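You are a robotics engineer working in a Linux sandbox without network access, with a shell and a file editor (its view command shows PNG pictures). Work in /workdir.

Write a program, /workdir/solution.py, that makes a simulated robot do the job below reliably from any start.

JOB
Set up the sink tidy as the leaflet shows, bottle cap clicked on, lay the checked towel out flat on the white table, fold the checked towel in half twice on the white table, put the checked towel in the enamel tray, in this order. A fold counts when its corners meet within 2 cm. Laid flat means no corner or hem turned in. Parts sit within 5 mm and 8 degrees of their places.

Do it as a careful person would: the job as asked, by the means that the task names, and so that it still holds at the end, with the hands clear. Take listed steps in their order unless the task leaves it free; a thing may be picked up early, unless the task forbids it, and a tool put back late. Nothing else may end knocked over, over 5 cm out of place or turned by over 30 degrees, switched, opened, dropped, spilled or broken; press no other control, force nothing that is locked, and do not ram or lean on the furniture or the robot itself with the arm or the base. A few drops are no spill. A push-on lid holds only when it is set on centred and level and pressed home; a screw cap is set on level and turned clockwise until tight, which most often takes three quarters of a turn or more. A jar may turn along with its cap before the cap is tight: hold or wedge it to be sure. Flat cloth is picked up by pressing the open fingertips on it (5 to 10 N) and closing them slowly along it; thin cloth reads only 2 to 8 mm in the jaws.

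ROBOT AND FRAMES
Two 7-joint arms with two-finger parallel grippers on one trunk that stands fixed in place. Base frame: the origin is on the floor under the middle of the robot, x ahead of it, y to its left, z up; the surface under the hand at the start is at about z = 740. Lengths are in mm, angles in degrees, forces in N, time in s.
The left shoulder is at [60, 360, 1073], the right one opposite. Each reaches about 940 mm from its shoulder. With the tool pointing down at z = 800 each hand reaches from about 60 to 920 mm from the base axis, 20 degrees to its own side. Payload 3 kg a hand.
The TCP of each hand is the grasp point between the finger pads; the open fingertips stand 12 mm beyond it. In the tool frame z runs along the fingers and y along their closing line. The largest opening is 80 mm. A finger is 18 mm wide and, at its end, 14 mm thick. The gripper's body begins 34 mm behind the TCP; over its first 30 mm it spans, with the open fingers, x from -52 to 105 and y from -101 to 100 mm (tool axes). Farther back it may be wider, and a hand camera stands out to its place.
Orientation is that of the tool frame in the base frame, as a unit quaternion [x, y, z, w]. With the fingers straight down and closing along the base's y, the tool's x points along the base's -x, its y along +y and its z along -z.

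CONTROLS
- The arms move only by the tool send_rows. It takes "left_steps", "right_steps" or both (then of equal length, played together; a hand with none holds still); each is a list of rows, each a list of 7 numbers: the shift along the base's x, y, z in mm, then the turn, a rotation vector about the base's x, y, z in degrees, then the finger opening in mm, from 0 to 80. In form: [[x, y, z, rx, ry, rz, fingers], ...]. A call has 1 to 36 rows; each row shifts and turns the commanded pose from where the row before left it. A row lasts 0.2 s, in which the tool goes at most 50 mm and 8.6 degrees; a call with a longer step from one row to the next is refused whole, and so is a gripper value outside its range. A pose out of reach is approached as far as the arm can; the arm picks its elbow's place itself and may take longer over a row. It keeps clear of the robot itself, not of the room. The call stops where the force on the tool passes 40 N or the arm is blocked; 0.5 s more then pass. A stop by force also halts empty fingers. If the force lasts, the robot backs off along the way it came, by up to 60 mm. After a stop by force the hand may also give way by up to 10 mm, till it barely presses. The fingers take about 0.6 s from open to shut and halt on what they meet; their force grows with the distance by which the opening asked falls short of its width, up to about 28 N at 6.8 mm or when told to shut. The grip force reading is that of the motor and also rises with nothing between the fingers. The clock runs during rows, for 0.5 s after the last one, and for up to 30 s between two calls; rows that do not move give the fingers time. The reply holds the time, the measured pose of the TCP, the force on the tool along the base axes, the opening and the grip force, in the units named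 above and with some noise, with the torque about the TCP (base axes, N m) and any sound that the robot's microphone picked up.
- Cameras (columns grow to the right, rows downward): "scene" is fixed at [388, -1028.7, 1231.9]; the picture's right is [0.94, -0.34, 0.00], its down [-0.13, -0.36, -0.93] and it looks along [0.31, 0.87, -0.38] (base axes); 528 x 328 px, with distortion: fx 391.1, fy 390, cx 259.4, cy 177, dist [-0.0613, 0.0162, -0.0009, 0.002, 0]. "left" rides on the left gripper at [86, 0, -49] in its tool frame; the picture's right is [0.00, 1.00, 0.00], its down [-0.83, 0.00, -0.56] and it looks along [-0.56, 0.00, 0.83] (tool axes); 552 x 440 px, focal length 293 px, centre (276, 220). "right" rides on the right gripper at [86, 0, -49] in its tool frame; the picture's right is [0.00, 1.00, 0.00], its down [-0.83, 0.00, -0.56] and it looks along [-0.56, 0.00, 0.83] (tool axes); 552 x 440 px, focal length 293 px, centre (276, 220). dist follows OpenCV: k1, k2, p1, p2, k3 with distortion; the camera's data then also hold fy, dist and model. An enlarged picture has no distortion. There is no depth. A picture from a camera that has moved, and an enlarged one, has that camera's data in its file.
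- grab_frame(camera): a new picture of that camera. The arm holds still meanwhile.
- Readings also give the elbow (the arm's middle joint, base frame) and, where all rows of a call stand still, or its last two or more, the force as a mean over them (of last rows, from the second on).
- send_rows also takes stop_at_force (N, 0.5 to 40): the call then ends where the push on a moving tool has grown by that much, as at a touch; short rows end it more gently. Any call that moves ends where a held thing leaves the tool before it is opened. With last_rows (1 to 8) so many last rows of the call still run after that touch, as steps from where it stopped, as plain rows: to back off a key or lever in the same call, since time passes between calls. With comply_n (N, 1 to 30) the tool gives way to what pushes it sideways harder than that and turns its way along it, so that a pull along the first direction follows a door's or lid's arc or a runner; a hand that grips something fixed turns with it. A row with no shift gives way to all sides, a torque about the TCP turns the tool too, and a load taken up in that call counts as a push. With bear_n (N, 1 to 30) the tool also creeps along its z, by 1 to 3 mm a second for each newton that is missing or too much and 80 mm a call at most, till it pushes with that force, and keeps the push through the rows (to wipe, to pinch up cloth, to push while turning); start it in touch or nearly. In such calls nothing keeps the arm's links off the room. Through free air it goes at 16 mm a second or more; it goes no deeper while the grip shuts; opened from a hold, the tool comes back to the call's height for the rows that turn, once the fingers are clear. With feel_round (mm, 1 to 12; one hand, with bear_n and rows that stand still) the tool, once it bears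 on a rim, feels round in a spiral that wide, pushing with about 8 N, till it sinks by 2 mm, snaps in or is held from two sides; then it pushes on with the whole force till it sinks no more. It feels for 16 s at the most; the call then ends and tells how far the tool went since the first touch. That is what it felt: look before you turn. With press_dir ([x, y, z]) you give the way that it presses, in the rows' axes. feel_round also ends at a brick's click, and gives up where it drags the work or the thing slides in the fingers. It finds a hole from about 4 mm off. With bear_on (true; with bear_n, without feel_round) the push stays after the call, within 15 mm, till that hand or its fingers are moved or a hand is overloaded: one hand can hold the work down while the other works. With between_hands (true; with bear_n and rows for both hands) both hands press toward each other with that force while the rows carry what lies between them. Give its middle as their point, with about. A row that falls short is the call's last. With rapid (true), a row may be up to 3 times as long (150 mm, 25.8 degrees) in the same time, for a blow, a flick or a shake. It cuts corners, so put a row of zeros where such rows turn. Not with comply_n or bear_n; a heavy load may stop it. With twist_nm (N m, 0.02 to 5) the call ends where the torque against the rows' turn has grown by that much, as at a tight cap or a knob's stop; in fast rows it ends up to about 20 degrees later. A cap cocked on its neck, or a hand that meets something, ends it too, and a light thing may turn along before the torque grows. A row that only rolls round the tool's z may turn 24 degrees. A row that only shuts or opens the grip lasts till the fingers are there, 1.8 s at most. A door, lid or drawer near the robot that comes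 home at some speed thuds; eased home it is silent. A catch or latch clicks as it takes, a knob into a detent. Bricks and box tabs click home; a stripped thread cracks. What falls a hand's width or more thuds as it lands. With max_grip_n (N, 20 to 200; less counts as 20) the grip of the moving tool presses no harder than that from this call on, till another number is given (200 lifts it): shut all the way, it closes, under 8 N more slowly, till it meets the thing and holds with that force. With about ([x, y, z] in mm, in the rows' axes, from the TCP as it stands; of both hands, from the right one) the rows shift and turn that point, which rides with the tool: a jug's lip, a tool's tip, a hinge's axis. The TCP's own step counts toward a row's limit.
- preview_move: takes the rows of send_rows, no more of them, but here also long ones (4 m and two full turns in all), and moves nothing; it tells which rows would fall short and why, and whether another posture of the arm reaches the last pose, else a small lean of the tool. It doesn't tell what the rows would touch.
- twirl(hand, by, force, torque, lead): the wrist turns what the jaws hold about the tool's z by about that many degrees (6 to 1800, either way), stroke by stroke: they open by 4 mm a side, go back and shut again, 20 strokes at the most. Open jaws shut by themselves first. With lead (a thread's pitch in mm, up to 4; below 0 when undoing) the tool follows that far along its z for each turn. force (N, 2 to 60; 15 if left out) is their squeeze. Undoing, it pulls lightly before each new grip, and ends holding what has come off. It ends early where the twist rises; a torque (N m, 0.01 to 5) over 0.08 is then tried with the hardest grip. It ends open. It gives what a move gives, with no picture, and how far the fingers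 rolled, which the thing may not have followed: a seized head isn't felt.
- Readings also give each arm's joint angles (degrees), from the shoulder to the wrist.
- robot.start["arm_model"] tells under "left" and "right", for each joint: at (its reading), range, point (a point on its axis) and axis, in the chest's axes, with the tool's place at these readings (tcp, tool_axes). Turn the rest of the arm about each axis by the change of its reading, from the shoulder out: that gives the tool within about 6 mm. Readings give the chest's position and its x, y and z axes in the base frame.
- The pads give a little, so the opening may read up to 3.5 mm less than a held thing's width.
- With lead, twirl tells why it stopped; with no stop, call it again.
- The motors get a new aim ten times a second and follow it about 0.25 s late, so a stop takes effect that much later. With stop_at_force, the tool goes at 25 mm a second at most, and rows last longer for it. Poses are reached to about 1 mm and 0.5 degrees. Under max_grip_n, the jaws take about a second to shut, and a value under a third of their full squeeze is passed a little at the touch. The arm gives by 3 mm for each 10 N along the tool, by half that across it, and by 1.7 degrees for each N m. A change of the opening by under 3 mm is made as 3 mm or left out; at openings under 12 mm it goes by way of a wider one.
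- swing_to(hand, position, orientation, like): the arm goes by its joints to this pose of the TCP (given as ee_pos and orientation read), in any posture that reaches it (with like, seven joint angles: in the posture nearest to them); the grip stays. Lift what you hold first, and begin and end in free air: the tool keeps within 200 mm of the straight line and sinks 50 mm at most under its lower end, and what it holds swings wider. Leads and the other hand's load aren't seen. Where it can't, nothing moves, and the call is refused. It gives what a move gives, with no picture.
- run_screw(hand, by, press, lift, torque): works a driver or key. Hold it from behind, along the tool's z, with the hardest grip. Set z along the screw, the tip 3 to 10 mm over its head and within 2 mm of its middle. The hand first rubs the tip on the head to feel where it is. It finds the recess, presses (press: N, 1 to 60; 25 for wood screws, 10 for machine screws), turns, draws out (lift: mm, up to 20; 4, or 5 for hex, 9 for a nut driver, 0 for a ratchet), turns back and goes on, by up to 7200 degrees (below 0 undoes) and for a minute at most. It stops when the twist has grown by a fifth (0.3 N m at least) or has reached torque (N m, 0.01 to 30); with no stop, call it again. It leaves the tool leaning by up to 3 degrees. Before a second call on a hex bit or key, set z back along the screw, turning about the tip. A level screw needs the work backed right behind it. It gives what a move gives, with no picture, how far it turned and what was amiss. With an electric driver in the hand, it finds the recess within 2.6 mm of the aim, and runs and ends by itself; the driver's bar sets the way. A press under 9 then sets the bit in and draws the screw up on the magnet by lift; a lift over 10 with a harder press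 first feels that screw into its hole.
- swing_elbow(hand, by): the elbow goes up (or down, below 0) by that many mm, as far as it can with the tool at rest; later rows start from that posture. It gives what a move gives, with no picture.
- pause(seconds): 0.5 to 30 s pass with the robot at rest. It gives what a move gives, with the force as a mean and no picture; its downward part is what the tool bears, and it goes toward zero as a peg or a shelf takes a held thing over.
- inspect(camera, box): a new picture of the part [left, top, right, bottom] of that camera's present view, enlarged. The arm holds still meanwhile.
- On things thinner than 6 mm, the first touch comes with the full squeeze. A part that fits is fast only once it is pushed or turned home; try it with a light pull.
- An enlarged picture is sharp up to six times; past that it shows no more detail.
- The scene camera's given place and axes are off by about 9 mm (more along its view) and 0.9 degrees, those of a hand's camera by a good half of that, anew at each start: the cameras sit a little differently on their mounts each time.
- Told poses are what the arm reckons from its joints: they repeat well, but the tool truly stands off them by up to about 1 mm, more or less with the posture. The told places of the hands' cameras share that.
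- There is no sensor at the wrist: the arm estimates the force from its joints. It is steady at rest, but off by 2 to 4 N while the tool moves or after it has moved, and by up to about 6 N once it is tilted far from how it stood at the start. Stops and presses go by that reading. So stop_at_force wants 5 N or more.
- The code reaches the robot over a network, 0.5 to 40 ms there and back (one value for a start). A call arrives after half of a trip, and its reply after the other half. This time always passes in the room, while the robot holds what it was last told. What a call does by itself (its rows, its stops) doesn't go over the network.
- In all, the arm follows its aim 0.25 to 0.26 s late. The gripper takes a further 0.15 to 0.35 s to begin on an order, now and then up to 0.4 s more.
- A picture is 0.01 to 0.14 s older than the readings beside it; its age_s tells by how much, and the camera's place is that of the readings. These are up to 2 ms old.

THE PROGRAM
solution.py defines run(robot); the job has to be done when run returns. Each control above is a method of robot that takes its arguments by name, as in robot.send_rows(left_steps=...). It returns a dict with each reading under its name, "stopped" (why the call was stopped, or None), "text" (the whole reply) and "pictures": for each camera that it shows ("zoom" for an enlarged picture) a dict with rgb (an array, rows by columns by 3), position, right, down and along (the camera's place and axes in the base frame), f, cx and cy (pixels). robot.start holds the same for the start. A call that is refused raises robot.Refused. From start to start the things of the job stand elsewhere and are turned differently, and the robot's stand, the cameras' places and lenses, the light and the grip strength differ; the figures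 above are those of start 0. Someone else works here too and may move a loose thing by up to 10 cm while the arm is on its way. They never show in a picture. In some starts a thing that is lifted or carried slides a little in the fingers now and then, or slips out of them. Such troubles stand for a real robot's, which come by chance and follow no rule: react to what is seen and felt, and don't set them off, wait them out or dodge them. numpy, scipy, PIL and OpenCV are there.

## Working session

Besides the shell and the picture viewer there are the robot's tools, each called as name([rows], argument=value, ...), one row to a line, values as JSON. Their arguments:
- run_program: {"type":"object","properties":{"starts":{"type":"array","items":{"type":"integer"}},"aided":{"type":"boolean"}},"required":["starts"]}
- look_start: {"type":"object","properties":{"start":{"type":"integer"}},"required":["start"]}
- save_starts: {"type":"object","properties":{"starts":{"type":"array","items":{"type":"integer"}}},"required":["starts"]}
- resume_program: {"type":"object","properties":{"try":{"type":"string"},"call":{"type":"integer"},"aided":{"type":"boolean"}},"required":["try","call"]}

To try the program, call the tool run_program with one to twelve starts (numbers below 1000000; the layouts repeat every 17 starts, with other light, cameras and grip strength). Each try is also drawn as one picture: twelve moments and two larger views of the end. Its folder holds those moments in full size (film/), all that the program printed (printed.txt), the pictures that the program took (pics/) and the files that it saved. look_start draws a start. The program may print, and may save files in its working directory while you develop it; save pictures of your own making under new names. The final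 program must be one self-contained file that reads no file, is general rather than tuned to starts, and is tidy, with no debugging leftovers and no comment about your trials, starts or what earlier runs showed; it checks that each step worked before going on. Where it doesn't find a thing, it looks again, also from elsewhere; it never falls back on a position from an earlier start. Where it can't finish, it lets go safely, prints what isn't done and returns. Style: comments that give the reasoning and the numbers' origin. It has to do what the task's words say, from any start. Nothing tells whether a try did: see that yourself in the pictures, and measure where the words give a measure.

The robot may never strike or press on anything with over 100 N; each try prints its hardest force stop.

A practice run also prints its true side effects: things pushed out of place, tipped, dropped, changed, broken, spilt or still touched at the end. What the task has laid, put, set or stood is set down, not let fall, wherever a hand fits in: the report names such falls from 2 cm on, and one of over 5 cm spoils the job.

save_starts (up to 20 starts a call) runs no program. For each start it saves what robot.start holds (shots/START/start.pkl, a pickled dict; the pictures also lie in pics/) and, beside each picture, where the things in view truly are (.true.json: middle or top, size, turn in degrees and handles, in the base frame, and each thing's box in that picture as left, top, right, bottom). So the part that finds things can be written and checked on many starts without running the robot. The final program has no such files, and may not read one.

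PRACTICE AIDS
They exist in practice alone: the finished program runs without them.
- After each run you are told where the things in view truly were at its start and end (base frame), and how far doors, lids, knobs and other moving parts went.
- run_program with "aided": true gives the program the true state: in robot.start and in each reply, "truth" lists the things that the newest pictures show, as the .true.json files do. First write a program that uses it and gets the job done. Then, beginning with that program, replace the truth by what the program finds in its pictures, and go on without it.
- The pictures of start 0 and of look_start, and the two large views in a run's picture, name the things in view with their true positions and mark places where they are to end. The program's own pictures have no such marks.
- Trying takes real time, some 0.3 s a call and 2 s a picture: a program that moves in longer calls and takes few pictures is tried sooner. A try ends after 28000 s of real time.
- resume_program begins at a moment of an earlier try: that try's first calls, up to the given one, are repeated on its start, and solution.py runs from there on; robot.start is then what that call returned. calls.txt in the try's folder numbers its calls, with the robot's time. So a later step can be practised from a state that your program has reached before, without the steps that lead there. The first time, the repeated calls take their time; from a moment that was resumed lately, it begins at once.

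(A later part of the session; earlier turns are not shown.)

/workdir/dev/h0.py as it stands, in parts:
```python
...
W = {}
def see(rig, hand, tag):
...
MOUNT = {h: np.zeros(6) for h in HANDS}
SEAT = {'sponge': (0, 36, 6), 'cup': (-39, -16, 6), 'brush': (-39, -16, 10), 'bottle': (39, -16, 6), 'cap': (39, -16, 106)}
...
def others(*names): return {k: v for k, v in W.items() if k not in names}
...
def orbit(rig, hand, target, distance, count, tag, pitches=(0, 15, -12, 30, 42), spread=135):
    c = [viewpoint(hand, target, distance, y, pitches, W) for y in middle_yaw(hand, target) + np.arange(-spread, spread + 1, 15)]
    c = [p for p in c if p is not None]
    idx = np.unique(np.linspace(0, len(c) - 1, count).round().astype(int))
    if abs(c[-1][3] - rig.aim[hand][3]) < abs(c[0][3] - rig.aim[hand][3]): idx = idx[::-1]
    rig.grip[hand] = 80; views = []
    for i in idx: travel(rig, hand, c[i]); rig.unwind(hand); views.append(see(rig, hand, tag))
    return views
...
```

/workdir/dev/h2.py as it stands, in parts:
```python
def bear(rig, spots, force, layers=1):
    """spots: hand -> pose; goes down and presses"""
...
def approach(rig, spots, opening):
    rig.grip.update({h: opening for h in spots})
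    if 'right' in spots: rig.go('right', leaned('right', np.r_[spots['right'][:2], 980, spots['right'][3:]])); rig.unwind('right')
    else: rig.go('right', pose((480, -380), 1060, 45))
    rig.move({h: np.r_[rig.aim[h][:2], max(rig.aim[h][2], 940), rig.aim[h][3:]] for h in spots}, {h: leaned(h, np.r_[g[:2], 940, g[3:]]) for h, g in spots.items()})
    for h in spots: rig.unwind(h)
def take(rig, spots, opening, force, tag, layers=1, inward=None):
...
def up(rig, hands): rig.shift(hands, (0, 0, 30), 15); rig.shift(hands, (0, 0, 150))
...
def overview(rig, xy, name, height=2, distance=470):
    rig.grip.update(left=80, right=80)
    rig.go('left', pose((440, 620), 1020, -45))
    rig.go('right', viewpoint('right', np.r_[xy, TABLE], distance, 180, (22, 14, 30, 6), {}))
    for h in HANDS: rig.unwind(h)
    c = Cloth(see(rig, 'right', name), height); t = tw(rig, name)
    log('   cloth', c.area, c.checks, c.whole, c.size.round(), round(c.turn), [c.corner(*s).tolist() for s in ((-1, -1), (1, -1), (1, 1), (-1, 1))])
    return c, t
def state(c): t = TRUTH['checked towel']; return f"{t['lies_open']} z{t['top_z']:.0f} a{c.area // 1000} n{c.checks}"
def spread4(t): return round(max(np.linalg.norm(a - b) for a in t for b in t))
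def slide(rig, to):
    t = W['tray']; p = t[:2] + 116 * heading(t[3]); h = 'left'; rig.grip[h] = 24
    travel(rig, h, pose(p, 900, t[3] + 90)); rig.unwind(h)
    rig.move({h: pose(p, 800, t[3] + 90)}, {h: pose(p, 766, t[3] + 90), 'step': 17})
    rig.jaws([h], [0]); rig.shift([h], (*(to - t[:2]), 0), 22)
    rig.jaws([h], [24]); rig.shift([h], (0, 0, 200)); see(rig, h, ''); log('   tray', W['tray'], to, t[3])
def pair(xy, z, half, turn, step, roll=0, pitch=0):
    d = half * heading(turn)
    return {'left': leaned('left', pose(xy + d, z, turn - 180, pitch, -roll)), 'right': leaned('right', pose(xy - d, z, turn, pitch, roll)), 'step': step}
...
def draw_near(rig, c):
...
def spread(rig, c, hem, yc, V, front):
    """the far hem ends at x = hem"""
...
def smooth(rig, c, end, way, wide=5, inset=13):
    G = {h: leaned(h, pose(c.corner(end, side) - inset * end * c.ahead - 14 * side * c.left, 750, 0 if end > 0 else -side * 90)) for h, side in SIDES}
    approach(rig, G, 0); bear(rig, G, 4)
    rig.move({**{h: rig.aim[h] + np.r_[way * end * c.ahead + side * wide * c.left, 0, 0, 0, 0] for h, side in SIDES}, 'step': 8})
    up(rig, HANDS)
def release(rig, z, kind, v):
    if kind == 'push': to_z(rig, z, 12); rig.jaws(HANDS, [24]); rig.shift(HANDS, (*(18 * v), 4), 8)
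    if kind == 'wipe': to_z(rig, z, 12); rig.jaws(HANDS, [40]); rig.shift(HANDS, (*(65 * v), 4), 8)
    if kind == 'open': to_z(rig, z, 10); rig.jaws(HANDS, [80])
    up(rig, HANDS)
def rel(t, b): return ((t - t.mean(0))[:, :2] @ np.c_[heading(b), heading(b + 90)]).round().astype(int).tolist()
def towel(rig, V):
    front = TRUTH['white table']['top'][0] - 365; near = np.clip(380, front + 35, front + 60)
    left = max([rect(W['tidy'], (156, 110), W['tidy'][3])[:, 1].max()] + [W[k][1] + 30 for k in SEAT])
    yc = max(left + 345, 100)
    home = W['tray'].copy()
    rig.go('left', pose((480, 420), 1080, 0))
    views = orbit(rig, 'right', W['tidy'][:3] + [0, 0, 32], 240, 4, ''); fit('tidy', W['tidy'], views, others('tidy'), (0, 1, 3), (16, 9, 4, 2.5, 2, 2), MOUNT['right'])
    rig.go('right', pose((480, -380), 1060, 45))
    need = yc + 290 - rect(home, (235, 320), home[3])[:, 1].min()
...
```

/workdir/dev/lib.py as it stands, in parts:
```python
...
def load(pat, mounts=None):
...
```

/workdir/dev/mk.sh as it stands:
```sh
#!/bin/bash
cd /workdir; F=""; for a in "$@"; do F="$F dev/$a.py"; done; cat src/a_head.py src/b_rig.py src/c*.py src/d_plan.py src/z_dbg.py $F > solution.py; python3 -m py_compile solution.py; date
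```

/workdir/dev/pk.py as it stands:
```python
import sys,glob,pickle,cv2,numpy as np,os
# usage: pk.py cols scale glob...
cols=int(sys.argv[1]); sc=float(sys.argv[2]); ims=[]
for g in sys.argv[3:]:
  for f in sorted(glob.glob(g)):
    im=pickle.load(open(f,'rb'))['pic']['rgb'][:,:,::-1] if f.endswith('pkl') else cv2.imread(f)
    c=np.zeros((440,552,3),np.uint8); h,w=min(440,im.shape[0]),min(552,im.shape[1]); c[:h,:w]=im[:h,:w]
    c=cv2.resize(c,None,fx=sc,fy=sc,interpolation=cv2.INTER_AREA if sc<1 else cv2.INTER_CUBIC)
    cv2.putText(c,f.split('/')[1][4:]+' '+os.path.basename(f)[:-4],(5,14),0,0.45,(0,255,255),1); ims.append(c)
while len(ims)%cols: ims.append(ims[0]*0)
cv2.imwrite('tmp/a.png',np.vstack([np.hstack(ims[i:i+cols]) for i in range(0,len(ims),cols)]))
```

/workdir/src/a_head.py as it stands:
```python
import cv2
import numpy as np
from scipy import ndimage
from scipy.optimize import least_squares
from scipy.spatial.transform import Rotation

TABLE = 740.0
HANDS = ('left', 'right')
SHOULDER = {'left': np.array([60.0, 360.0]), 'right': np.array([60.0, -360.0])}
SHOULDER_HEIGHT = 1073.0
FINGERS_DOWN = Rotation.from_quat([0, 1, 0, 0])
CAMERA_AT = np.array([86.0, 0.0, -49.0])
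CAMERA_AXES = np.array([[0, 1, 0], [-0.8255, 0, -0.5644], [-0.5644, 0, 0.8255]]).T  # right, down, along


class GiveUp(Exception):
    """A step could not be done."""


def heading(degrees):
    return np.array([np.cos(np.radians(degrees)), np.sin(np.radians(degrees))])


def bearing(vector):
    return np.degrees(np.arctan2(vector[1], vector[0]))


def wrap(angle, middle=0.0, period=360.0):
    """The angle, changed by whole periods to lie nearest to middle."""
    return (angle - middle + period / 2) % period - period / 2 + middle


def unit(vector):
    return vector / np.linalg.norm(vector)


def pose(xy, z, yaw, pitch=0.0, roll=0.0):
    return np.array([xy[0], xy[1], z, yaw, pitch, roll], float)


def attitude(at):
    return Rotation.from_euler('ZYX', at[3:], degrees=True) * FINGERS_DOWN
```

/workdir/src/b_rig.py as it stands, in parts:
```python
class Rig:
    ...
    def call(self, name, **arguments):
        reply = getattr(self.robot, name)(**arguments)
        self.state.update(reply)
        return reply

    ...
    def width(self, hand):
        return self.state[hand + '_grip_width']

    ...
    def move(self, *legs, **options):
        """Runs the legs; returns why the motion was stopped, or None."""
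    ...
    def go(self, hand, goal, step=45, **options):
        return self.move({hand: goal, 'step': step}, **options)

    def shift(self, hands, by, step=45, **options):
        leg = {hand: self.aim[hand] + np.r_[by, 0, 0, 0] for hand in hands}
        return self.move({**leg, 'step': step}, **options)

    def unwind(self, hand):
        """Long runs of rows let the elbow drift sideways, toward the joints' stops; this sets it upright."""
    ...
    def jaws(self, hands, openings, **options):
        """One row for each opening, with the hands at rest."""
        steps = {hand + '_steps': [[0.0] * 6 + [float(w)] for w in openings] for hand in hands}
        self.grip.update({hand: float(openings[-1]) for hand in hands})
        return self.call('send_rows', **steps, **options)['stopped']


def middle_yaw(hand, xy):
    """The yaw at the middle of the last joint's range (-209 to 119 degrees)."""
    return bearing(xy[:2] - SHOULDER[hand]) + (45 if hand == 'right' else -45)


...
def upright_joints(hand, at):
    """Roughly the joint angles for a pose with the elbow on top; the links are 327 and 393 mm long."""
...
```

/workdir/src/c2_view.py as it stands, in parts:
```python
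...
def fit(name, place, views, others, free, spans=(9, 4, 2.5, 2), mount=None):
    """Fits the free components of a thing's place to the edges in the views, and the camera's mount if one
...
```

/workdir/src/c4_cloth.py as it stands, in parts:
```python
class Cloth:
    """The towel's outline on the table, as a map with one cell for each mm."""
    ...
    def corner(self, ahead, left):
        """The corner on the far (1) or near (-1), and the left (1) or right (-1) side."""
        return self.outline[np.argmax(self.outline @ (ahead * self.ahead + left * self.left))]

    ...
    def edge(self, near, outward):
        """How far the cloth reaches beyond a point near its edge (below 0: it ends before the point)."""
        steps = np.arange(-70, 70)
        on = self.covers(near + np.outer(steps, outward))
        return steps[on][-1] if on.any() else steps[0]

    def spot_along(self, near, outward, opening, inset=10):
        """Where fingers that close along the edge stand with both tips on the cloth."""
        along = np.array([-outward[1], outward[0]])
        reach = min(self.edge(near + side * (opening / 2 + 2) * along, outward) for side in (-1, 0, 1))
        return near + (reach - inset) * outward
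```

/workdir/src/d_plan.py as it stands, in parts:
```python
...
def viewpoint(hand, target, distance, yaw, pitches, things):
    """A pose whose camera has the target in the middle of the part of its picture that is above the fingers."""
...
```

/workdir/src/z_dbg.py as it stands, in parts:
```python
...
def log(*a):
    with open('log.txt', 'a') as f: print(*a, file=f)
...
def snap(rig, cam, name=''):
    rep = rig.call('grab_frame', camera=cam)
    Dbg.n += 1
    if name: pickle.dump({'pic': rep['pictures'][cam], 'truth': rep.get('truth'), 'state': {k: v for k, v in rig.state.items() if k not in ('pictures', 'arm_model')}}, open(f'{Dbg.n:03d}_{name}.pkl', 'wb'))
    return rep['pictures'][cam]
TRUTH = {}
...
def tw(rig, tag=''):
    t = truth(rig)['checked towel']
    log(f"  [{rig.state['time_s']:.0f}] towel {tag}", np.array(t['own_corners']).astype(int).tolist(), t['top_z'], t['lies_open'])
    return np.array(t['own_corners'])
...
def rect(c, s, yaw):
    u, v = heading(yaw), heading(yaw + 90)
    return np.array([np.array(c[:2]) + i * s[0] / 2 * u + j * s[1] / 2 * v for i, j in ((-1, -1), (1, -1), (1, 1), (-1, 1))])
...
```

View /workdir/tmp/a.png

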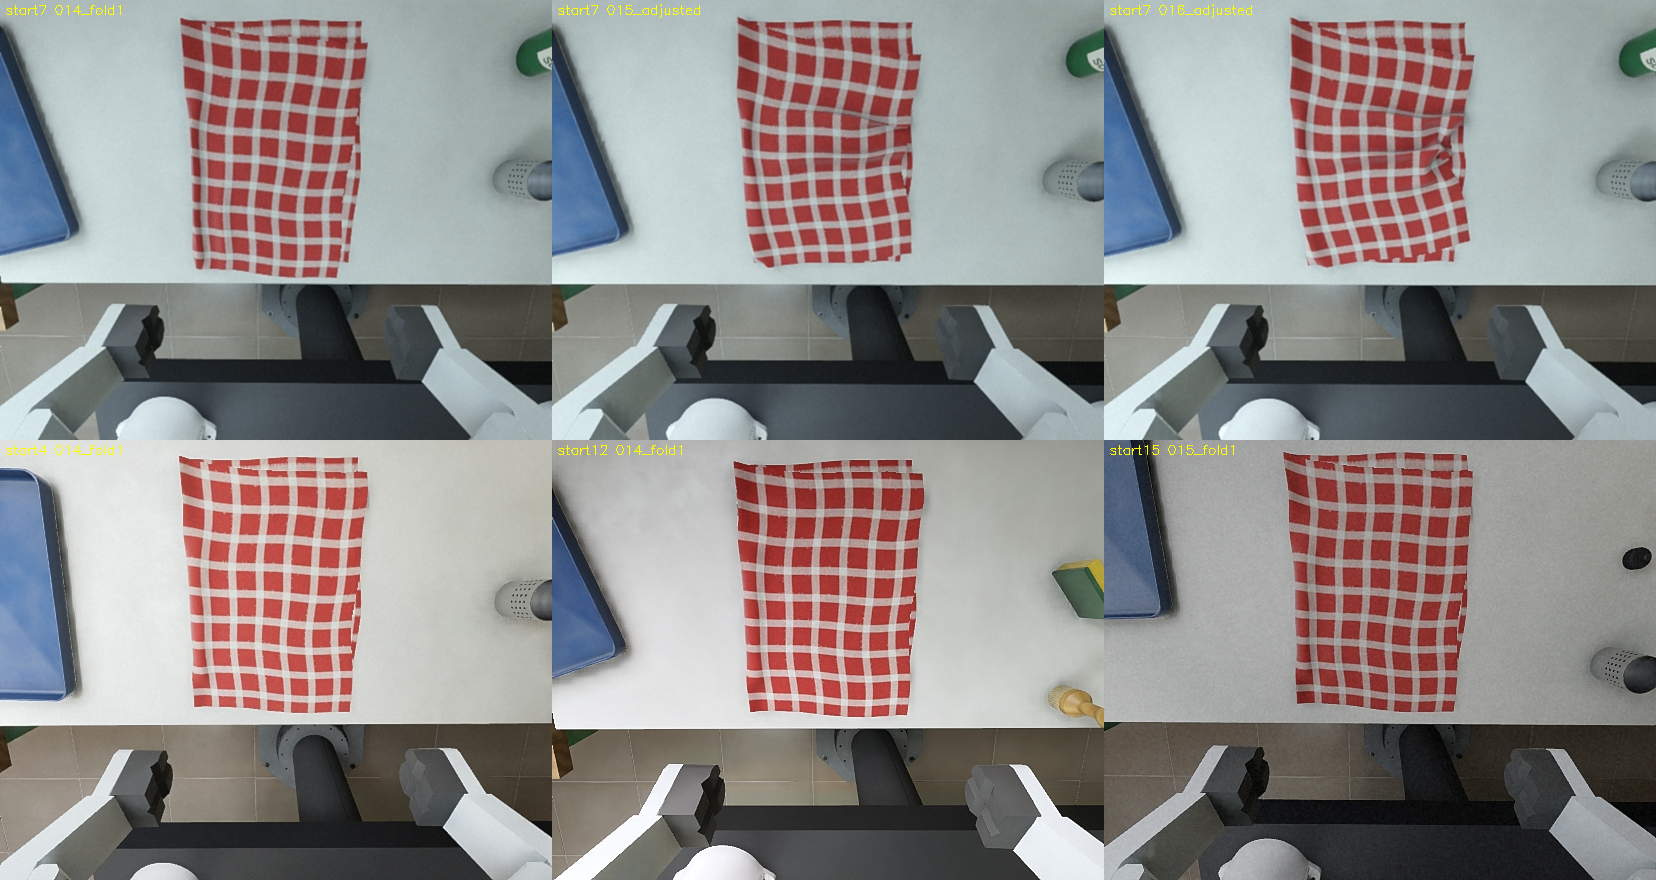

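```bash
cd /workdir; python3 - <<'E'
s=open('dev/h2.py').read()
i=s.index('def towel(rig, V):'); j=s.index('TIDYX =')
head=s[:i]
head=head.replace("""    rig.go('right', viewpoint('right', np.r_[xy, TABLE], distance, 180, (22, 14, 30, 6), {}))
    for h in HANDS: rig.unwind(h)""","""    rig.unwind('right'); goal = viewpoint('right', np.r_[xy, TABLE], distance, 180, (22, 14, 30, 6), {}); rig.go('right', goal)
    if np.abs(rig.aim['right'] - goal).max() > 5:
        rig.call('swing_to', hand='right', position=goal[:3].tolist(), orientation=attitude(goal).as_quat().tolist(), like=upright_joints('right', goal).tolist()); rig.aim['right'] = goal
    for h in HANDS: rig.unwind(h)""")
body='''def jog(rig, h, edge, push, way, overlap, force, layers=1):
    """edge: point on the overhanging edge; push: unit vector inward"""
    yaw = wrap(bearing(push), middle_yaw(h, edge) + (30 if h == 'left' else -30), 180)
    G = {h: pose(edge + (overlap - 9) * push, 752, yaw)}
    if h == 'right': rig.go('left', pose((440, 620), 1020, -45))
    approach(rig, G, 0); bear(rig, G, force, layers); see(rig, h, 'jog')
    rig.shift([h], (*(way * push), 0), 3); see(rig, h, 'jogged'); up(rig, [h])
def offs(t): return (t[3] - t[0])[:2].astype(int).tolist(), (t[2] - t[1])[:2].astype(int).tolist()
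def towel(rig, V):
    front = TRUTH['white table']['top'][0] - 365; near = np.clip(380, front + 35, front + 60)
    left = max([rect(W['tidy'], (156, 110), W['tidy'][3])[:, 1].max()] + [W[k][1] + 30 for k in SEAT])
    yc = max(left + 345, 100)
    home = W['tray'].copy()
    rig.go('left', pose((480, 420), 1080, 0))
    views = orbit(rig, 'right', W['tidy'][:3] + [0, 0, 32], 240, 4, ''); fit('tidy', W['tidy'], views, others('tidy'), (0, 1, 3), (16, 9, 4, 2.5, 2, 2), MOUNT['right'])
    rig.go('right', pose((480, -380), 1060, 45))
    need = yc + 290 - rect(home, (235, 320), home[3])[:, 1].min()
    if need > 0: slide(rig, home[:2] + [0, need])
    c, t = overview(rig, np.array(TRUTH['checked towel']['corners']).mean(0)[:2], 'pleated')
    if draw_near(rig, c): c, t = overview(rig, c.middle - [60, 0], 'pleated')
    mid = np.array([near + 172, yc])
    spread(rig, c, near + 320, yc, V, front)
    c, t = overview(rig, mid, 'pass'); print('pass', state(c), end='; ')
    for end, way in V['drags']:
        smooth(rig, c, end, way, 5, 13)
        c, t = overview(rig, c.middle + [end * way, 0], 'drag'); print('drag', state(c), [round(np.linalg.norm(t[i] - t[i - 1])) for i in range(4)], end='; ')
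    print()
    if c.area < 160000: return
    f, n = (c.corner(1, 1) + c.corner(1, -1)) / 2, (c.corner(-1, 1) + c.corner(-1, -1)) / 2
    u = unit(f - n); a = bearing(u); f, n = c.spot_along(f, u, 50), c.spot_along(n, -u, 50)
    log('   middles', f.round(1), n.round(1), (t[1] + t[2])[:2] / 2, (t[0] + t[3])[:2] / 2)
    half = np.linalg.norm(f - n) / 2; m = (f + n) / 2
    z = take(rig, {'left': pose(f, 870, a - 180), 'right': pose(n, 870, a)}, 50, 9, 'middle1', 1, m)
    x = max(front + 215, 560); y0 = yc - 150; row = lambda y, z, step: pair(np.array([x, y]), z, half, 0, step)
    rig.move(pair(m, 830, half, a, 15), pair(m, 1030, half, a, 20), row(y0 - 25, 1030, 15)); snap(rig, 'scene'); t = tw(rig, 'hang1'); print('hang', t[3] - t[0], t[2] - t[1], end=' ')
    rig.move(row(y0 - 20, 1005, 12), row(y0 + 20, 985, 12), row(y0 + 205, 790, 15), row(y0 + 245, 768, 8))
    release(rig, z, 'push', heading(90))
    look = lambda name: overview(rig, np.array([x, y0 + 128]), name, 3, 450)
    c, t = look('fold1'); print('FOLD1', offs(t), state(c))
    if c.area < 70000: return
    for k in range(2):
        t = t.astype(float); u = unit(t[1, :2] - t[0, :2]); v = np.array([-u[1], u[0]]); skew = (t[3] - t[0] + t[2] - t[1])[:2] @ u / 2
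        if skew > 6:
            p = t[0, :2] + 30 * v; t0 = t
            jog(rig, 'right', p - c.edge(p, -u) * u, u, skew - 2, V['overlap'], V['jf']); c, t = look('jog1'); print('  jog', V['overlap'], V['jf'], offs(t), 'bottom', (t - t0)[2:, :2].ravel().astype(int), end='')
        near_o, far_o = (t[3] - t[0])[:2] @ v, (t[2] - t[1])[:2] @ v
        if max(near_o, far_o) > 9:
            p = t[1, :2] - 35 * u if far_o > near_o else t[0, :2] + 35 * u; t0 = t
            jog(rig, 'right', p - c.edge(p, -v) * v, v, max(near_o, far_o) - 3, V['overlap'], V['jf']); c, t = look('jog2'); print('  hem', offs(t), 'bottom', (t - t0)[2:, :2].ravel().astype(int), end='')
    print()
    l, r = (c.corner(1, 1) + c.corner(-1, 1)) / 2, (t[0] + t[1])[:2] / 2
    v = unit(l - r); u = heading(bearing(v) - 90); l, r = l + V['off'][0] * u, r + V['off'][1] * u; v = unit(l - r); a = bearing(v)
    l = c.spot_along(l, v, 80, 20); r = c.spot_along(r, -v, 80, 16)
    half = np.linalg.norm(l - r) / 2; m = (l + r) / 2
    z = take(rig, {'left': pose(l, 870, a - 180), 'right': pose(r, 870, a)}, 80, V['f2'], 'middle2', 2, m)
    last = np.array([max(front + 110, 500), max(left + 220, 40)]); v = heading(180); R = V['roll']; low = max(775, 748 + 101 * np.sin(np.radians(R)) - 34 * np.cos(np.radians(R)))
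    row = lambda s, z, step, roll=-R: pair(last + s * v, z, half, 90, step, roll)
    rig.move(pair(m, 830, half, a, 15), pair(m, 950, half, a, 20), row(-200, 950, 18, 0)); snap(rig, 'scene', 'hang2'); t = tw(rig, 'hang2'); print('hang', rel(t, 90), t[:, 2] - t[:, 2].min(), end=' ')
    rig.go('left', row(-200, 950, 18)['left']) if 0 else rig.move(row(-200, 950, 18))
    rig.move(row(-195, 900, 12), row(-150, 875, 12), row(-75, low + 20, 13), row(-30, low, 8)); snap(rig, 'scene', 'laid2'); t = tw(rig, 'laid2'); print('laid', rel(t, 90), end=' ')
    if R < 25: release(rig, z, 'push', v)
    else: rig.jaws(HANDS, [30]); rig.shift(HANDS, (*(55 * v), 6), 8); rig.move(row(40, 950, 30, 0))
    c, t = overview(rig, last - 70 * v, 'fold2', 6, 340); print('FOLD2', R, V['off'], spread4(t), rel(t, 90), state(c))
    if spread4(t) > 45: return
    rig.go('right', pose((480, -380), 1060, 45))
    h = 'left'; b = home[3] + 90; w = heading(b + 90); goal = home[:2] - 225 * w; goal[0] = max(goal[0], front + 160)
    G = {h: pose(c.middle, 870, c.turn)}; approach(rig, G, 80); bear(rig, G, 6, 4)
    rig.go(h, pose(c.middle + [25, 0], rig.aim[h][2], b - 90), 4); rig.go(h, pose(goal, rig.aim[h][2], b - 90), 14); up(rig, [h])
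    c, t = overview(rig, goal, 'turned', 6, 340); print('turned', spread4(t), rel(t, b), end=' ')
    rig.go('right', pose((480, -380), 1060, 45))
    if need > 0: slide(rig, home[:2])
    u = heading(c.turn); w = heading(c.turn + 90); p = c.middle + 86 * w; p = p + c.edge(p, w) * w
    pin = V['pin']; G = {h: pose(p - pin * w + 30 * w, 870, c.turn, 0, 4)}
    approach(rig, G, 60); z = bear(rig, G, 8, 4); see(rig, h, 'pinned')
    steps = [[*(-3 * w), 0, 0, 0, 0, 60.0 - 6 * k] for k in range(1, 11)]
    rig.call('send_rows', left_steps=[[float(x) for x in r] for r in steps] + [[0.0] * 7] * 3); rig.aim[h][:2] -= 30 * w; rig.grip[h] = 0
    rig.shift([h], (0, 0, 45), 10); see(rig, h, 'regrip'); print('regrip', pin, rig.width(h), spread4(tw(rig, 'regrip')), end=' ')
    t = W['tray']; b = t[3] + 90; v = heading(b + 90)
    rig.move({h: pose(t[:2] - 117 * v, 815, b), 'step': 12}, {h: pose(t[:2] + 55 * v, 810, b), 'step': 12}, {h: pose(t[:2] + 80 * v, 776, b), 'step': 8})
    snap(rig, 'scene', 'hang3'); rig.jaws([h], [36]); up(rig, [h])
    rig.go(h, viewpoint(h, t[:3], 340, 0, (20, 12, 4), {})); c = Cloth(see(rig, h, 'loaded'), 8); t = tw(rig, 'loaded'); print('LOADED', spread4(t), rel(t, b), state(c))
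'''
tail=s[j:]
a=tail.index("        V = {"); b=tail.index("        towel(rig, V)")
tail=tail[:a]+"""        roll, off = ((45, (0, 0)), (0, (13, 13)), (60, (0, 0)), (45, (0, 0)))[k // 2 % 4]
        V = dict(roll=roll, off=off, f2=16, pin=(30, 40)[k % 2], overlap=(5, 8)[k % 2], jf=3, flap=26, rev=22, gap=2, pull=0, drags=[(1, 50)])
"""+tail[b:]
open('dev/h3.py','w').write(head+body+tail)
E
dev/mk.sh h0 h3
```

```text
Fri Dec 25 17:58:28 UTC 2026
```

run_program(starts=[4,7,12,13,15,0,6,9], aided=true)

```text
start 4: the program ran to its end; ended at 351 s after 193 calls; force stops 0; side effects: none; picture: runs/024_start4/film.png
truly, at the start (base frame, mm): sink tidy middle [568.0, -382.0, 756.0], turned -89.0 degrees; dish sponge middle [447.0, -419.0, 769.0], turned 113.0 degrees; brush cup middle [608.0, -208.0, 773.0], turned 59.0 degrees; pot brush middle [591.0, -505.0, 790.0], turned 111.0 degrees; soap bottle middle [777.0, -445.0, 797.0], turned -57.0 degrees; bottle cap middle [786.0, -341.0, 753.0], turned 35.0 degrees; checked towel middle [617.0, 6.0, 753.0], its own corners [[466.0, -114.0, 741.0], [791.0, -97.0, 741.0], [768.0, 119.0, 743.0], [440.0, 108.0, 741.0]], 40% lying open; white table top [775.0, 20.0, 740.0], turned 90.0 degrees; towel tray top [621.0, 330.0, 744.0], turned -92.0 degrees; enamel tray middle [621.0, 330.0, 754.0], turned -92.0 degrees
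truly, at the end (base frame, mm): sink tidy middle [568.0, -382.0, 756.0], turned -89.0 degrees; dish sponge middle [447.0, -419.0, 769.0], turned 113.0 degrees; brush cup middle [608.0, -208.0, 773.0], turned 59.0 degrees; pot brush middle [591.0, -505.0, 790.0], turned 111.0 degrees; soap bottle middle [777.0, -445.0, 797.0], turned -57.0 degrees; bottle cap middle [786.0, -341.0, 753.0], turned 35.0 degrees; checked towel middle [603.0, 44.0, 745.0], its own corners [[669.0, -92.0, 741.0], [686.0, -78.0, 741.0], [706.0, -65.0, 741.0], [659.0, -87.0, 743.0]], 29% lying open; white table top [775.0, 20.0, 740.0], turned 90.0 degrees; towel tray top [621.0, 579.0, 744.0], turned -92.0 degrees; enamel tray middle [621.0, 579.0, 754.0], turned -92.0 degrees
pass 0.93 z765 a166 n140; drag 1.0 z745 a179 n140 [515, 354, 513, 350]; 
hang [21.  6. -3.] [15.  5.  7.] FOLD1 ([18, 1], [16, 13]) 0.53 z757 a92 n73
  jog 8 3 ([19, 2], [16, 13]) bottom [0 0 1 1]  hem ([18, 4], [17, 13]) bottom [1 3 0 0]  jog 8 3 ([20, 3], [16, 13]) bottom [-1 -1  1  0]  hem ([20, 3], [17, 13]) bottom [0 0 0 0]
hang [[-7, 26], [-4, -16], [8, -14], [3, 5]] [20. 19.  0. 34.] laid [[-12, 11], [3, -7], [16, -26], [-7, 22]] FOLD2 45 (0, 0) 52 [[-12, 11], [3, -6], [16, -26], [-7, 21]] 0.29 z767 a47 n40

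start 7: the program ran to its end; ended at 315 s after 173 calls; force stops 0; side effects: none; picture: runs/024_start7/film.png
truly, at the start (base frame, mm): sink tidy middle [502.0, -379.0, 756.0], turned -31.0 degrees; dish sponge middle [674.0, -426.0, 769.0], turned 11.0 degrees; brush cup middle [532.0, -203.0, 773.0], turned -119.0 degrees; pot brush middle [433.0, -514.0, 790.0], turned 130.0 degrees; soap bottle middle [699.0, -209.0, 797.0], turned -104.0 degrees; bottle cap middle [743.0, -335.0, 753.0], turned -171.0 degrees; checked towel middle [579.0, 33.0, 753.0], its own corners [[400.0, -35.0, 741.0], [715.0, -116.0, 741.0], [758.0, 95.0, 746.0], [443.0, 183.0, 741.0]], 39% lying open; white table top [725.0, 20.0, 740.0], turned 90.0 degrees; towel tray top [568.0, 336.0, 744.0], turned -77.0 degrees; enamel tray middle [568.0, 336.0, 754.0], turned -77.0 degrees
truly, at the end (base frame, mm): sink tidy middle [502.0, -379.0, 756.0], turned -31.0 degrees; dish sponge middle [674.0, -426.0, 769.0], turned 11.0 degrees; brush cup middle [532.0, -203.0, 773.0], turned -119.0 degrees; pot brush middle [433.0, -514.0, 790.0], turned 130.0 degrees; soap bottle middle [701.0, -209.0, 797.0], turned -104.0 degrees; bottle cap middle [743.0, -335.0, 753.0], turned -171.0 degrees; checked towel middle [584.0, 55.0, 744.0], its own corners [[664.0, -82.0, 741.0], [658.0, -59.0, 745.0], [697.0, -32.0, 741.0], [657.0, -75.0, 743.0]], 28% lying open; white table top [725.0, 20.0, 740.0], turned 90.0 degrees; towel tray top [569.0, 613.0, 744.0], turned -77.0 degrees; enamel tray middle [569.0, 613.0, 754.0], turned -77.0 degrees
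pass 0.93 z762 a167 n139; drag 0.96 z758 a171 n139 [513, 352, 504, 316]; 
hang [22.  1. -1.] [21.  1. -2.] FOLD1 ([19, 5], [22, 12]) 0.53 z759 a92 n74
  jog 5 3 ([20, 6], [22, 12]) bottom [0 0 1 1]  hem ([20, 6], [21, 9]) bottom [0 1 0 0]  jog 5 3 ([20, 6], [21, 9]) bottom [0 0 1 0]
hang [[-20, 14], [4, -11], [28, -11], [-12, 7]] [18. 43.  0. 32.] laid [[-20, 5], [2, 12], [30, -28], [-13, 12]] FOLD2 0 (13, 13) 60 [[-20, 5], [3, 11], [30, -28], [-13, 12]] 0.28 z767 a47 n38

start 12: the program ran to its end; ended at 351 s after 196 calls; force stops 0; side effects: none; picture: runs/024_start12/film.png
truly, at the start (base frame, mm): sink tidy middle [569.0, -488.0, 756.0], turned 111.0 degrees; dish sponge middle [574.0, -193.0, 769.0], turned 39.0 degrees; brush cup middle [502.0, -340.0, 773.0], turned 87.0 degrees; pot brush middle [410.0, -201.0, 790.0], turned -48.0 degrees; soap bottle middle [622.0, -300.0, 797.0], turned -16.0 degrees; bottle cap middle [409.0, -362.0, 753.0], turned 29.0 degrees; checked towel middle [635.0, 89.0, 753.0], its own corners [[447.0, 47.0, 741.0], [748.0, -78.0, 741.0], [820.0, 126.0, 743.0], [520.0, 257.0, 741.0]], 40% lying open; white table top [725.0, 20.0, 740.0], turned 90.0 degrees; towel tray top [602.0, 428.0, 744.0], turned -72.0 degrees; enamel tray middle [602.0, 428.0, 754.0], turned -72.0 degrees
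truly, at the end (base frame, mm): sink tidy middle [569.0, -488.0, 756.0], turned 111.0 degrees; dish sponge middle [574.0, -193.0, 769.0], turned 39.0 degrees; brush cup middle [502.0, -340.0, 773.0], turned 87.0 degrees; pot brush middle [410.0, -201.0, 790.0], turned -48.0 degrees; soap bottle middle [622.0, -300.0, 797.0], turned -16.0 degrees; bottle cap middle [409.0, -362.0, 753.0], turned 29.0 degrees; checked towel middle [577.0, 60.0, 745.0], its own corners [[658.0, -76.0, 741.0], [656.0, -55.0, 745.0], [679.0, -34.0, 743.0], [655.0, -68.0, 743.0]], 28% lying open; white table top [725.0, 20.0, 740.0], turned 90.0 degrees; towel tray top [602.0, 633.0, 744.0], turned -72.0 degrees; enamel tray middle [602.0, 633.0, 754.0], turned -72.0 degrees
pass 0.93 z767 a167 n139; drag 0.96 z757 a172 n140 [516, 354, 510, 314]; 
hang [17. -8.  0.] [15. -2.  0.] FOLD1 ([19, 5], [18, 10]) 0.53 z759 a91 n74
  jog 8 3 ([21, 5], [19, 11]) bottom [0 0 2 0]  hem ([20, 6], [18, 10]) bottom [0 1 0 0]  jog 8 3 ([19, 6], [18, 10]) bottom [0 0 0 0]  hem ([19, 6], [18, 9]) bottom [0 0 0 0]
hang [[-16, 15], [-1, -12], [22, -12], [-5, 8]] [ 2. 35.  0. 17.] laid [[-15, 2], [1, 8], [22, -16], [-7, 5]] FOLD2 0 (13, 13) 47 [[-18, 4], [3, 6], [24, -17], [-10, 7]] 0.28 z769 a47 n36

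start 13: the program ran to its end; ended at 426 s after 236 calls; force stops 0; side effects: none; picture: runs/024_start13/film.png
truly, at the start (base frame, mm): sink tidy middle [422.0, -391.0, 756.0], turned -86.0 degrees; dish sponge middle [534.0, -273.0, 769.0], turned -12.0 degrees; brush cup middle [565.0, -406.0, 773.0], turned 86.0 degrees; pot brush middle [330.0, -244.0, 790.0], turned -163.0 degrees; soap bottle middle [418.0, -130.0, 797.0], turned 108.0 degrees; bottle cap middle [294.0, -412.0, 753.0], turned -124.0 degrees; checked towel middle [533.0, 79.0, 753.0], its own corners [[353.0, 10.0, 741.0], [668.0, -71.0, 741.0], [711.0, 141.0, 742.0], [395.0, 227.0, 741.0]], 39% lying open; white table top [625.0, 70.0, 740.0], turned 90.0 degrees; towel tray top [564.0, 404.0, 744.0], turned -69.0 degrees; enamel tray middle [564.0, 404.0, 754.0], turned -69.0 degrees; sink tidy leaflet middle [820.0, -266.0, 873.0], turned -98.0 degrees
truly, at the end (base frame, mm): sink tidy middle [422.0, -391.0, 756.0], turned -86.0 degrees; dish sponge middle [534.0, -273.0, 769.0], turned -12.0 degrees; brush cup middle [565.0, -406.0, 773.0], turned 86.0 degrees; pot brush middle [330.0, -244.0, 790.0], turned -163.0 degrees; soap bottle middle [418.0, -130.0, 797.0], turned 108.0 degrees; bottle cap middle [294.0, -412.0, 753.0], turned -124.0 degrees; checked towel middle [572.0, 365.0, 747.0], its own corners [[476.0, 251.0, 741.0], [489.0, 258.0, 746.0], [504.0, 233.0, 743.0], [473.0, 261.0, 743.0]], 26% lying open; white table top [625.0, 70.0, 740.0], turned 90.0 degrees; towel tray top [500.0, 543.0, 744.0], turned -68.0 degrees; enamel tray middle [500.0, 543.0, 754.0], turned -68.0 degrees; sink tidy leaflet middle [820.0, -266.0, 873.0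], turned -98.0 degrees
pass 0.94 z758 a168 n139; drag 1.0 z746 a179 n140 [511, 353, 509, 347]; 
hang [17.  2. -2.] [12. -3.  3.] FOLD1 ([16, 3], [13, 11]) 0.52 z756 a92 n73
  jog 5 3 ([17, 2], [13, 11]) bottom [0 0 2 0]  hem ([17, 2], [13, 11]) bottom [0 2 0 0]  jog 5 3 ([17, 2], [13, 11]) bottom [0 0 0 0]  hem ([17, 2], [13, 10]) bottom [0 0 0 0]
hang [[-6, 38], [2, -22], [7, -24], [-3, 9]] [27. 16.  0. 40.] laid [[-8, 7], [6, -5], [11, -22], [-8, 19]] FOLD2 60 (0, 0) 43 [[-8, 7], [4, -4], [11, -21], [-8, 18]] 0.28 z770 a48 n38
turned 43 [[-8, 7], [4, -4], [10, -22], [-7, 18]] regrip 30 5.7 42 LOADED 42 [[-9, 4], [6, 5], [11, -23], [-8, 14]] 0.26 z777 a39 n38

start 15: the program ran to its end; ended at 162 s after 83 calls; force stops 0; side effects: none; picture: runs/024_start15/film.png
truly, at the start (base frame, mm): sink tidy middle [461.0, -420.0, 756.0], turned -55.0 degrees; dish sponge middle [648.0, -459.0, 769.0], turned 70.0 degrees; brush cup middle [460.0, -197.0, 773.0], turned -39.0 degrees; pot brush middle [680.0, -266.0, 790.0], turned 75.0 degrees; soap bottle middle [771.0, -427.0, 797.0], turned -33.0 degrees; bottle cap middle [616.0, -207.0, 753.0], turned 78.0 degrees; checked towel middle [589.0, 123.0, 753.0], its own corners [[475.0, -31.0, 741.0], [784.0, 72.0, 741.0], [708.0, 272.0, 743.0], [391.0, 177.0, 741.0]], 39% lying open; white table top [725.0, 70.0, 740.0], turned 90.0 degrees; towel tray top [685.0, 453.0, 744.0], turned -88.0 degrees; enamel tray middle [685.0, 453.0, 754.0], turned -88.0 degrees
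truly, at the end (base frame, mm): sink tidy middle [461.0, -420.0, 756.0], turned -55.0 degrees; dish sponge middle [648.0, -459.0, 769.0], turned 70.0 degrees; brush cup middle [460.0, -197.0, 773.0], turned -39.0 degrees; pot brush middle [680.0, -266.0, 790.0], turned 75.0 degrees; soap bottle middle [771.0, -427.0, 797.0], turned -33.0 degrees; bottle cap middle [616.0, -207.0, 753.0], turned 78.0 degrees; checked towel middle [623.0, 165.0, 742.0], its own corners [[471.0, -106.0, 741.0], [758.0, -36.0, 741.0], [734.0, 427.0, 747.0], [450.0, 409.0, 743.0]], 80% lying open; white table top [725.0, 70.0, 740.0], turned 90.0 degrees; towel tray top [685.0, 592.0, 744.0], turned -88.0 degrees; enamel tray middle [685.0, 592.0, 754.0], turned -88.0 degrees
near 55 3.0 pass 0.84 z768 a147 n123; drag 0.8 z761 a143 n116 [515, 295, 464, 285];

start 0: the program ran to its end; ended at 295 s after 157 calls; force stops 0; side effects: none; picture: runs/024_start0/film.png
truly, at the start (base frame, mm): sink tidy middle [501.0, -283.0, 756.0], turned 154.0 degrees; dish sponge middle [700.0, -323.0, 769.0], turned -46.0 degrees; brush cup middle [405.0, -141.0, 773.0], turned -103.0 degrees; pot brush middle [437.0, -440.0, 790.0], turned 97.0 degrees; soap bottle middle [525.0, -425.0, 797.0], turned -146.0 degrees; bottle cap middle [484.0, -151.0, 753.0], turned 22.0 degrees; checked towel middle [543.0, 118.0, 753.0], its own corners [[408.0, -19.0, 741.0], [729.0, 38.0, 741.0], [683.0, 244.0, 741.0], [356.0, 197.0, 741.0]], 39% lying open; white table top [675.0, 70.0, 740.0], turned 90.0 degrees; towel tray top [580.0, 492.0, 744.0], turned -73.0 degrees; sink tidy leaflet middle [865.0, -258.0, 873.0], turned -86.0 degrees; enamel tray middle [580.0, 492.0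, 754.0], turned -73.0 degrees
truly, at the end (base frame, mm): sink tidy middle [501.0, -283.0, 756.0], turned 154.0 degrees; dish sponge middle [700.0, -323.0, 769.0], turned -46.0 degrees; brush cup middle [405.0, -141.0, 773.0], turned -103.0 degrees; pot brush middle [437.0, -440.0, 790.0], turned 97.0 degrees; soap bottle middle [525.0, -425.0, 797.0], turned -146.0 degrees; bottle cap middle [484.0, -151.0, 753.0], turned 22.0 degrees; checked towel middle [639.0, 131.0, 751.0], its own corners [[678.0, -12.0, 741.0], [696.0, 13.0, 756.0], [712.0, 22.0, 746.0], [690.0, 3.0, 741.0]], 22% lying open; white table top [675.0, 70.0, 740.0], turned 90.0 degrees; towel tray top [578.0, 683.0, 744.0], turned -73.0 degrees; enamel tray middle [578.0, 683.0, 754.0], turned -73.0 degrees
pass 0.92 z766 a163 n136; drag 0.96 z758 a172 n138 [512, 345, 485, 316]; 
hang [19.  2.  2.] [12.  2. -9.] FOLD1 ([17, 6], [17, 6]) 0.52 z757 a91 n72
  jog 5 3 ([17, 6], [17, 6]) bottom [0 0 1 0]  jog 5 3 ([18, 6], [17, 6]) bottom [0 0 1 0]
hang [[-12, 21], [1, -20], [12, -9], [-1, 9]] [19. 17.  0. 15.] laid [[-21, 18], [11, -13], [16, -13], [-6, 7]] FOLD2 45 (0, 0) 48 [[-18, 16], [6, -2], [16, -18], [-4, 4]] 0.22 z791 a37 n29

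start 6: the program ran to its end; ended at 265 s after 135 calls; force stops 0; side effects: none; picture: runs/024_start6/film.png
truly, at the start (base frame, mm): sink tidy middle [513.0, -355.0, 756.0], turned 58.0 degrees; dish sponge middle [580.0, -150.0, 769.0], turned -112.0 degrees; brush cup middle [467.0, -193.0, 773.0], turned 142.0 degrees; pot brush middle [305.0, -273.0, 790.0], turned 16.0 degrees; soap bottle middle [678.0, -315.0, 797.0], turned 2.0 degrees; bottle cap middle [367.0, -187.0, 753.0], turned -106.0 degrees; checked towel middle [499.0, 157.0, 751.0], its own corners [[341.0, 42.0, 741.0], [667.0, 41.0, 741.0], [658.0, 255.0, 741.0], [327.0, 261.0, 741.0]], 43% lying open; white table top [625.0, 70.0, 740.0], turned 90.0 degrees; towel tray top [478.0, 461.0, 744.0], turned -69.0 degrees; sink tidy leaflet middle [842.0, -181.0, 873.0], turned -84.0 degrees; enamel tray middle [478.0, 461.0, 754.0], turned -69.0 degrees
truly, at the end (base frame, mm): sink tidy middle [513.0, -355.0, 756.0], turned 58.0 degrees; dish sponge middle [580.0, -150.0, 769.0], turned -112.0 degrees; brush cup middle [467.0, -193.0, 773.0], turned 142.0 degrees; pot brush middle [305.0, -273.0, 790.0], turned 16.0 degrees; soap bottle middle [678.0, -315.0, 797.0], turned 2.0 degrees; bottle cap middle [367.0, -187.0, 753.0], turned -106.0 degrees; checked towel middle [620.0, 126.0, 746.0], its own corners [[685.0, 11.0, 741.0], [700.0, 25.0, 759.0], [656.0, -36.0, 743.0], [700.0, 13.0, 741.0]], 29% lying open; white table top [625.0, 70.0, 740.0], turned 90.0 degrees; towel tray top [478.0, 683.0, 744.0], turned -69.0 degrees; enamel tray middle [478.0, 683.0, 754.0], turned -69.0 degrees
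pass 0.92 z767 a164 n136; drag 0.97 z766 a172 n135 [516, 353, 462, 345]; 
hang [-30.   8.   2.] [-34.   7. -63.] FOLD1 ([-34, 6], [-35, -58]) 0.54 z759 a94 n76
  hem ([-34, 5], [-35, -58]) bottom [0 0 0 0]
hang [[9, 20], [20, -15], [-36, -21], [8, 15]] [28. 22. 69.  0.] laid [[8, -1], [21, -24], [-36, 37], [7, -13]] FOLD2 45 (0, 0) 77 [[8, 0], [22, -15], [-39, 29], [10, -15]] 0.29 z766 a47 n43

start 9: the program ran to its end; ended at 399 s after 220 calls; force stops 1, the hardest at 40 N; side effects: none; picture: runs/024_start9/film.png
truly, at the start (base frame, mm): sink tidy middle [607.0, -199.0, 756.0], turned 22.0 degrees; dish sponge middle [711.0, -361.0, 769.0], turned 92.0 degrees; brush cup middle [454.0, -204.0, 773.0], turned 21.0 degrees; pot brush middle [613.0, -357.0, 790.0], turned 174.0 degrees; soap bottle middle [570.0, -459.0, 797.0], turned 115.0 degrees; bottle cap middle [339.0, -458.0, 753.0], turned 97.0 degrees; checked towel middle [565.0, 65.0, 753.0], its own corners [[374.0, 39.0, 741.0], [664.0, -111.0, 741.0], [754.0, 87.0, 743.0], [465.0, 242.0, 741.0]], 39% lying open; white table top [675.0, 20.0, 740.0], turned 90.0 degrees; towel tray top [630.0, 354.0, 744.0], turned -98.0 degrees; sink tidy leaflet middle [891.0, -318.0, 873.0], turned -80.0 degrees; enamel tray middle [630.0, 354.0, 754.0], turned -98.0 degrees
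truly, at the end (base frame, mm): sink tidy middle [607.0, -199.0, 756.0], turned 22.0 degrees; dish sponge middle [711.0, -361.0, 769.0], turned 92.0 degrees; brush cup middle [454.0, -204.0, 773.0], turned 21.0 degrees; pot brush middle [613.0, -357.0, 790.0], turned 174.0 degrees; soap bottle middle [570.0, -459.0, 797.0], turned 115.0 degrees; bottle cap middle [339.0, -458.0, 753.0], turned 97.0 degrees; checked towel middle [626.0, 316.0, 749.0], its own corners [[478.0, 245.0, 745.0], [500.0, 264.0, 748.0], [512.0, 251.0, 749.0], [487.0, 241.0, 747.0]], 27% lying open; white table top [675.0, 20.0, 740.0], turned 90.0 degrees; towel tray top [626.0, 306.0, 744.0], turned -98.0 degrees; enamel tray middle [626.0, 306.0, 754.0], turned -98.0 degrees
pass 0.92 z770 a164 n139; drag 0.99 z746 a177 n140 [508, 355, 511, 352]; 
hang [18.  3.  0.] [13.  2. -1.] FOLD1 ([16, 6], [14, 9]) 0.52 z755 a91 n74
  jog 5 3 ([17, 6], [14, 9]) bottom [0 0 1 1]  hem ([17, 6], [13, 7]) bottom [0 1 0 0]  jog 5 3 ([17, 6], [13, 8]) bottom [0 0 0 0]
hang [[-9, 30], [-3, -16], [12, -15], [1, 2]] [ 0. 29. 12. 10.] laid [[-20, 8], [-6, 3], [16, -7], [10, -5]] FOLD2 0 (13, 13) 41 [[-22, 9], [-4, 3], [16, -7], [10, -5]] 0.26 z771 a43 n34
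turned 41 [[-22, 8], [-4, 3], [17, -7], [9, -5]] regrip 30 2.2 38 LOADED 35 [[-15, -7], [4, 14], [17, 3], [-6, -10]] 0.27 z779 a46 n31
```

```bash
cd /workdir; ls runs/024_start4 | tr '\n' ' '; python3 - <<'E'
import pickle,glob,numpy as np
for s in (4,13):
  for f in sorted(glob.glob(f'/workdir/runs/024_start{s}/*jog*.pkl'))[:6]:
    d=pickle.load(open(f,'rb')); t=[t for t in d['truth'] if t['name']=='checked towel']
    print(f[-16:],d['state']['right_ee_pos'],d['state']['right_wrist_force'],np.array(t[0]['own_corners']).astype(int).tolist() if t else None)
E
python3 dev/pk.py 3 1 'runs/024_start4/01[5-6]_jog*.pkl' 'runs/024_start4/01[8-9]_jog*.pkl' 'runs/024_start4/*laid2.pkl' 'runs/024_start15/*_drag.pkl'
```

```text
010_pleated.pkl 011_pass.pkl 012_drag.pkl 014_fold1.pkl 015_jog.pkl 016_jogged.pkl 017_jog1.pkl 018_jog.pkl 019_jogged.pkl 020_jog2.pkl 021_jog.pkl 022_jogged.pkl 023_jog1.pkl 024_jog.pkl 025_jogged.pkl 026_jog2.pkl 027_hang2.pkl 028_laid2.pkl 029_fold2.pkl calls.txt film film.png log.txt pics printed.txt solution.py art4/015_jog.pkl [437.4, 58.2, 754.1] [1.2, -0.3, 2.0] [[438, 28, 741], [791, 22, 741], [807, 35, 741], [456, 29, 741]]
4/016_jogged.pkl [452.1, 57.7, 754.0] [0.3, 1.5, 3.0] [[452, 27, 741], [791, 22, 741], [807, 35, 741], [471, 30, 741]]
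rt4/017_jog1.pkl [563.3, 144.9, 1112.6] [0.6, -0.7, -1.6] [[438, 28, 741], [791, 22, 741], [807, 35, 741], [457, 30, 741]]
art4/018_jog.pkl [754.5, 18.9, 754.8] [-3.1, -1.0, 3.1] [[438, 28, 741], [792, 22, 742], [808, 36, 741], [457, 30, 741]]
4/019_jogged.pkl [755.0, 29.6, 754.7] [-1.9, -1.4, 2.4] [[439, 26, 741], [792, 33, 742], [808, 43, 741], [457, 30, 741]]
rt4/020_jog2.pkl [561.1, 145.4, 1114.0] [0.3, -0.5, -2.0] [[439, 26, 741], [791, 25, 741], [808, 38, 741], [457, 30, 741]]
rt13/015_jog.pkl [370.0, 134.1, 754.5] [-1.7, 1.1, 1.4] [[373, 104, 741], [726, 102, 741], [739, 113, 744], [389, 107, 741]]
3/016_jogged.pkl [381.7, 133.9, 754.4] [-1.8, 0.3, 2.0] [[383, 104, 741], [726, 102, 741], [739, 113, 744], [398, 107, 741]]
t13/017_jog1.pkl [497.6, 223.9, 1111.6] [-0.8, -2.0, -0.1] [[374, 105, 742], [726, 102, 741], [739, 113, 744], [391, 107, 741]]
rt13/018_jog.pkl [691.1, 98.6, 754.7] [1.1, 0.6, 3.8] [[374, 105, 742], [727, 102, 741], [739, 114, 745], [391, 107, 741]]
3/019_jogged.pkl [691.4, 106.3, 754.9] [0.1, -2.2, 3.9] [[374, 105, 742], [727, 109, 743], [738, 118, 750], [391, 107, 741]]
t13/020_jog2.pkl [497.5, 223.6, 1109.6] [0.4, 0.8, -0.4] [[374, 105, 742], [726, 104, 741], [739, 115, 744], [391, 107, 741]]
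```

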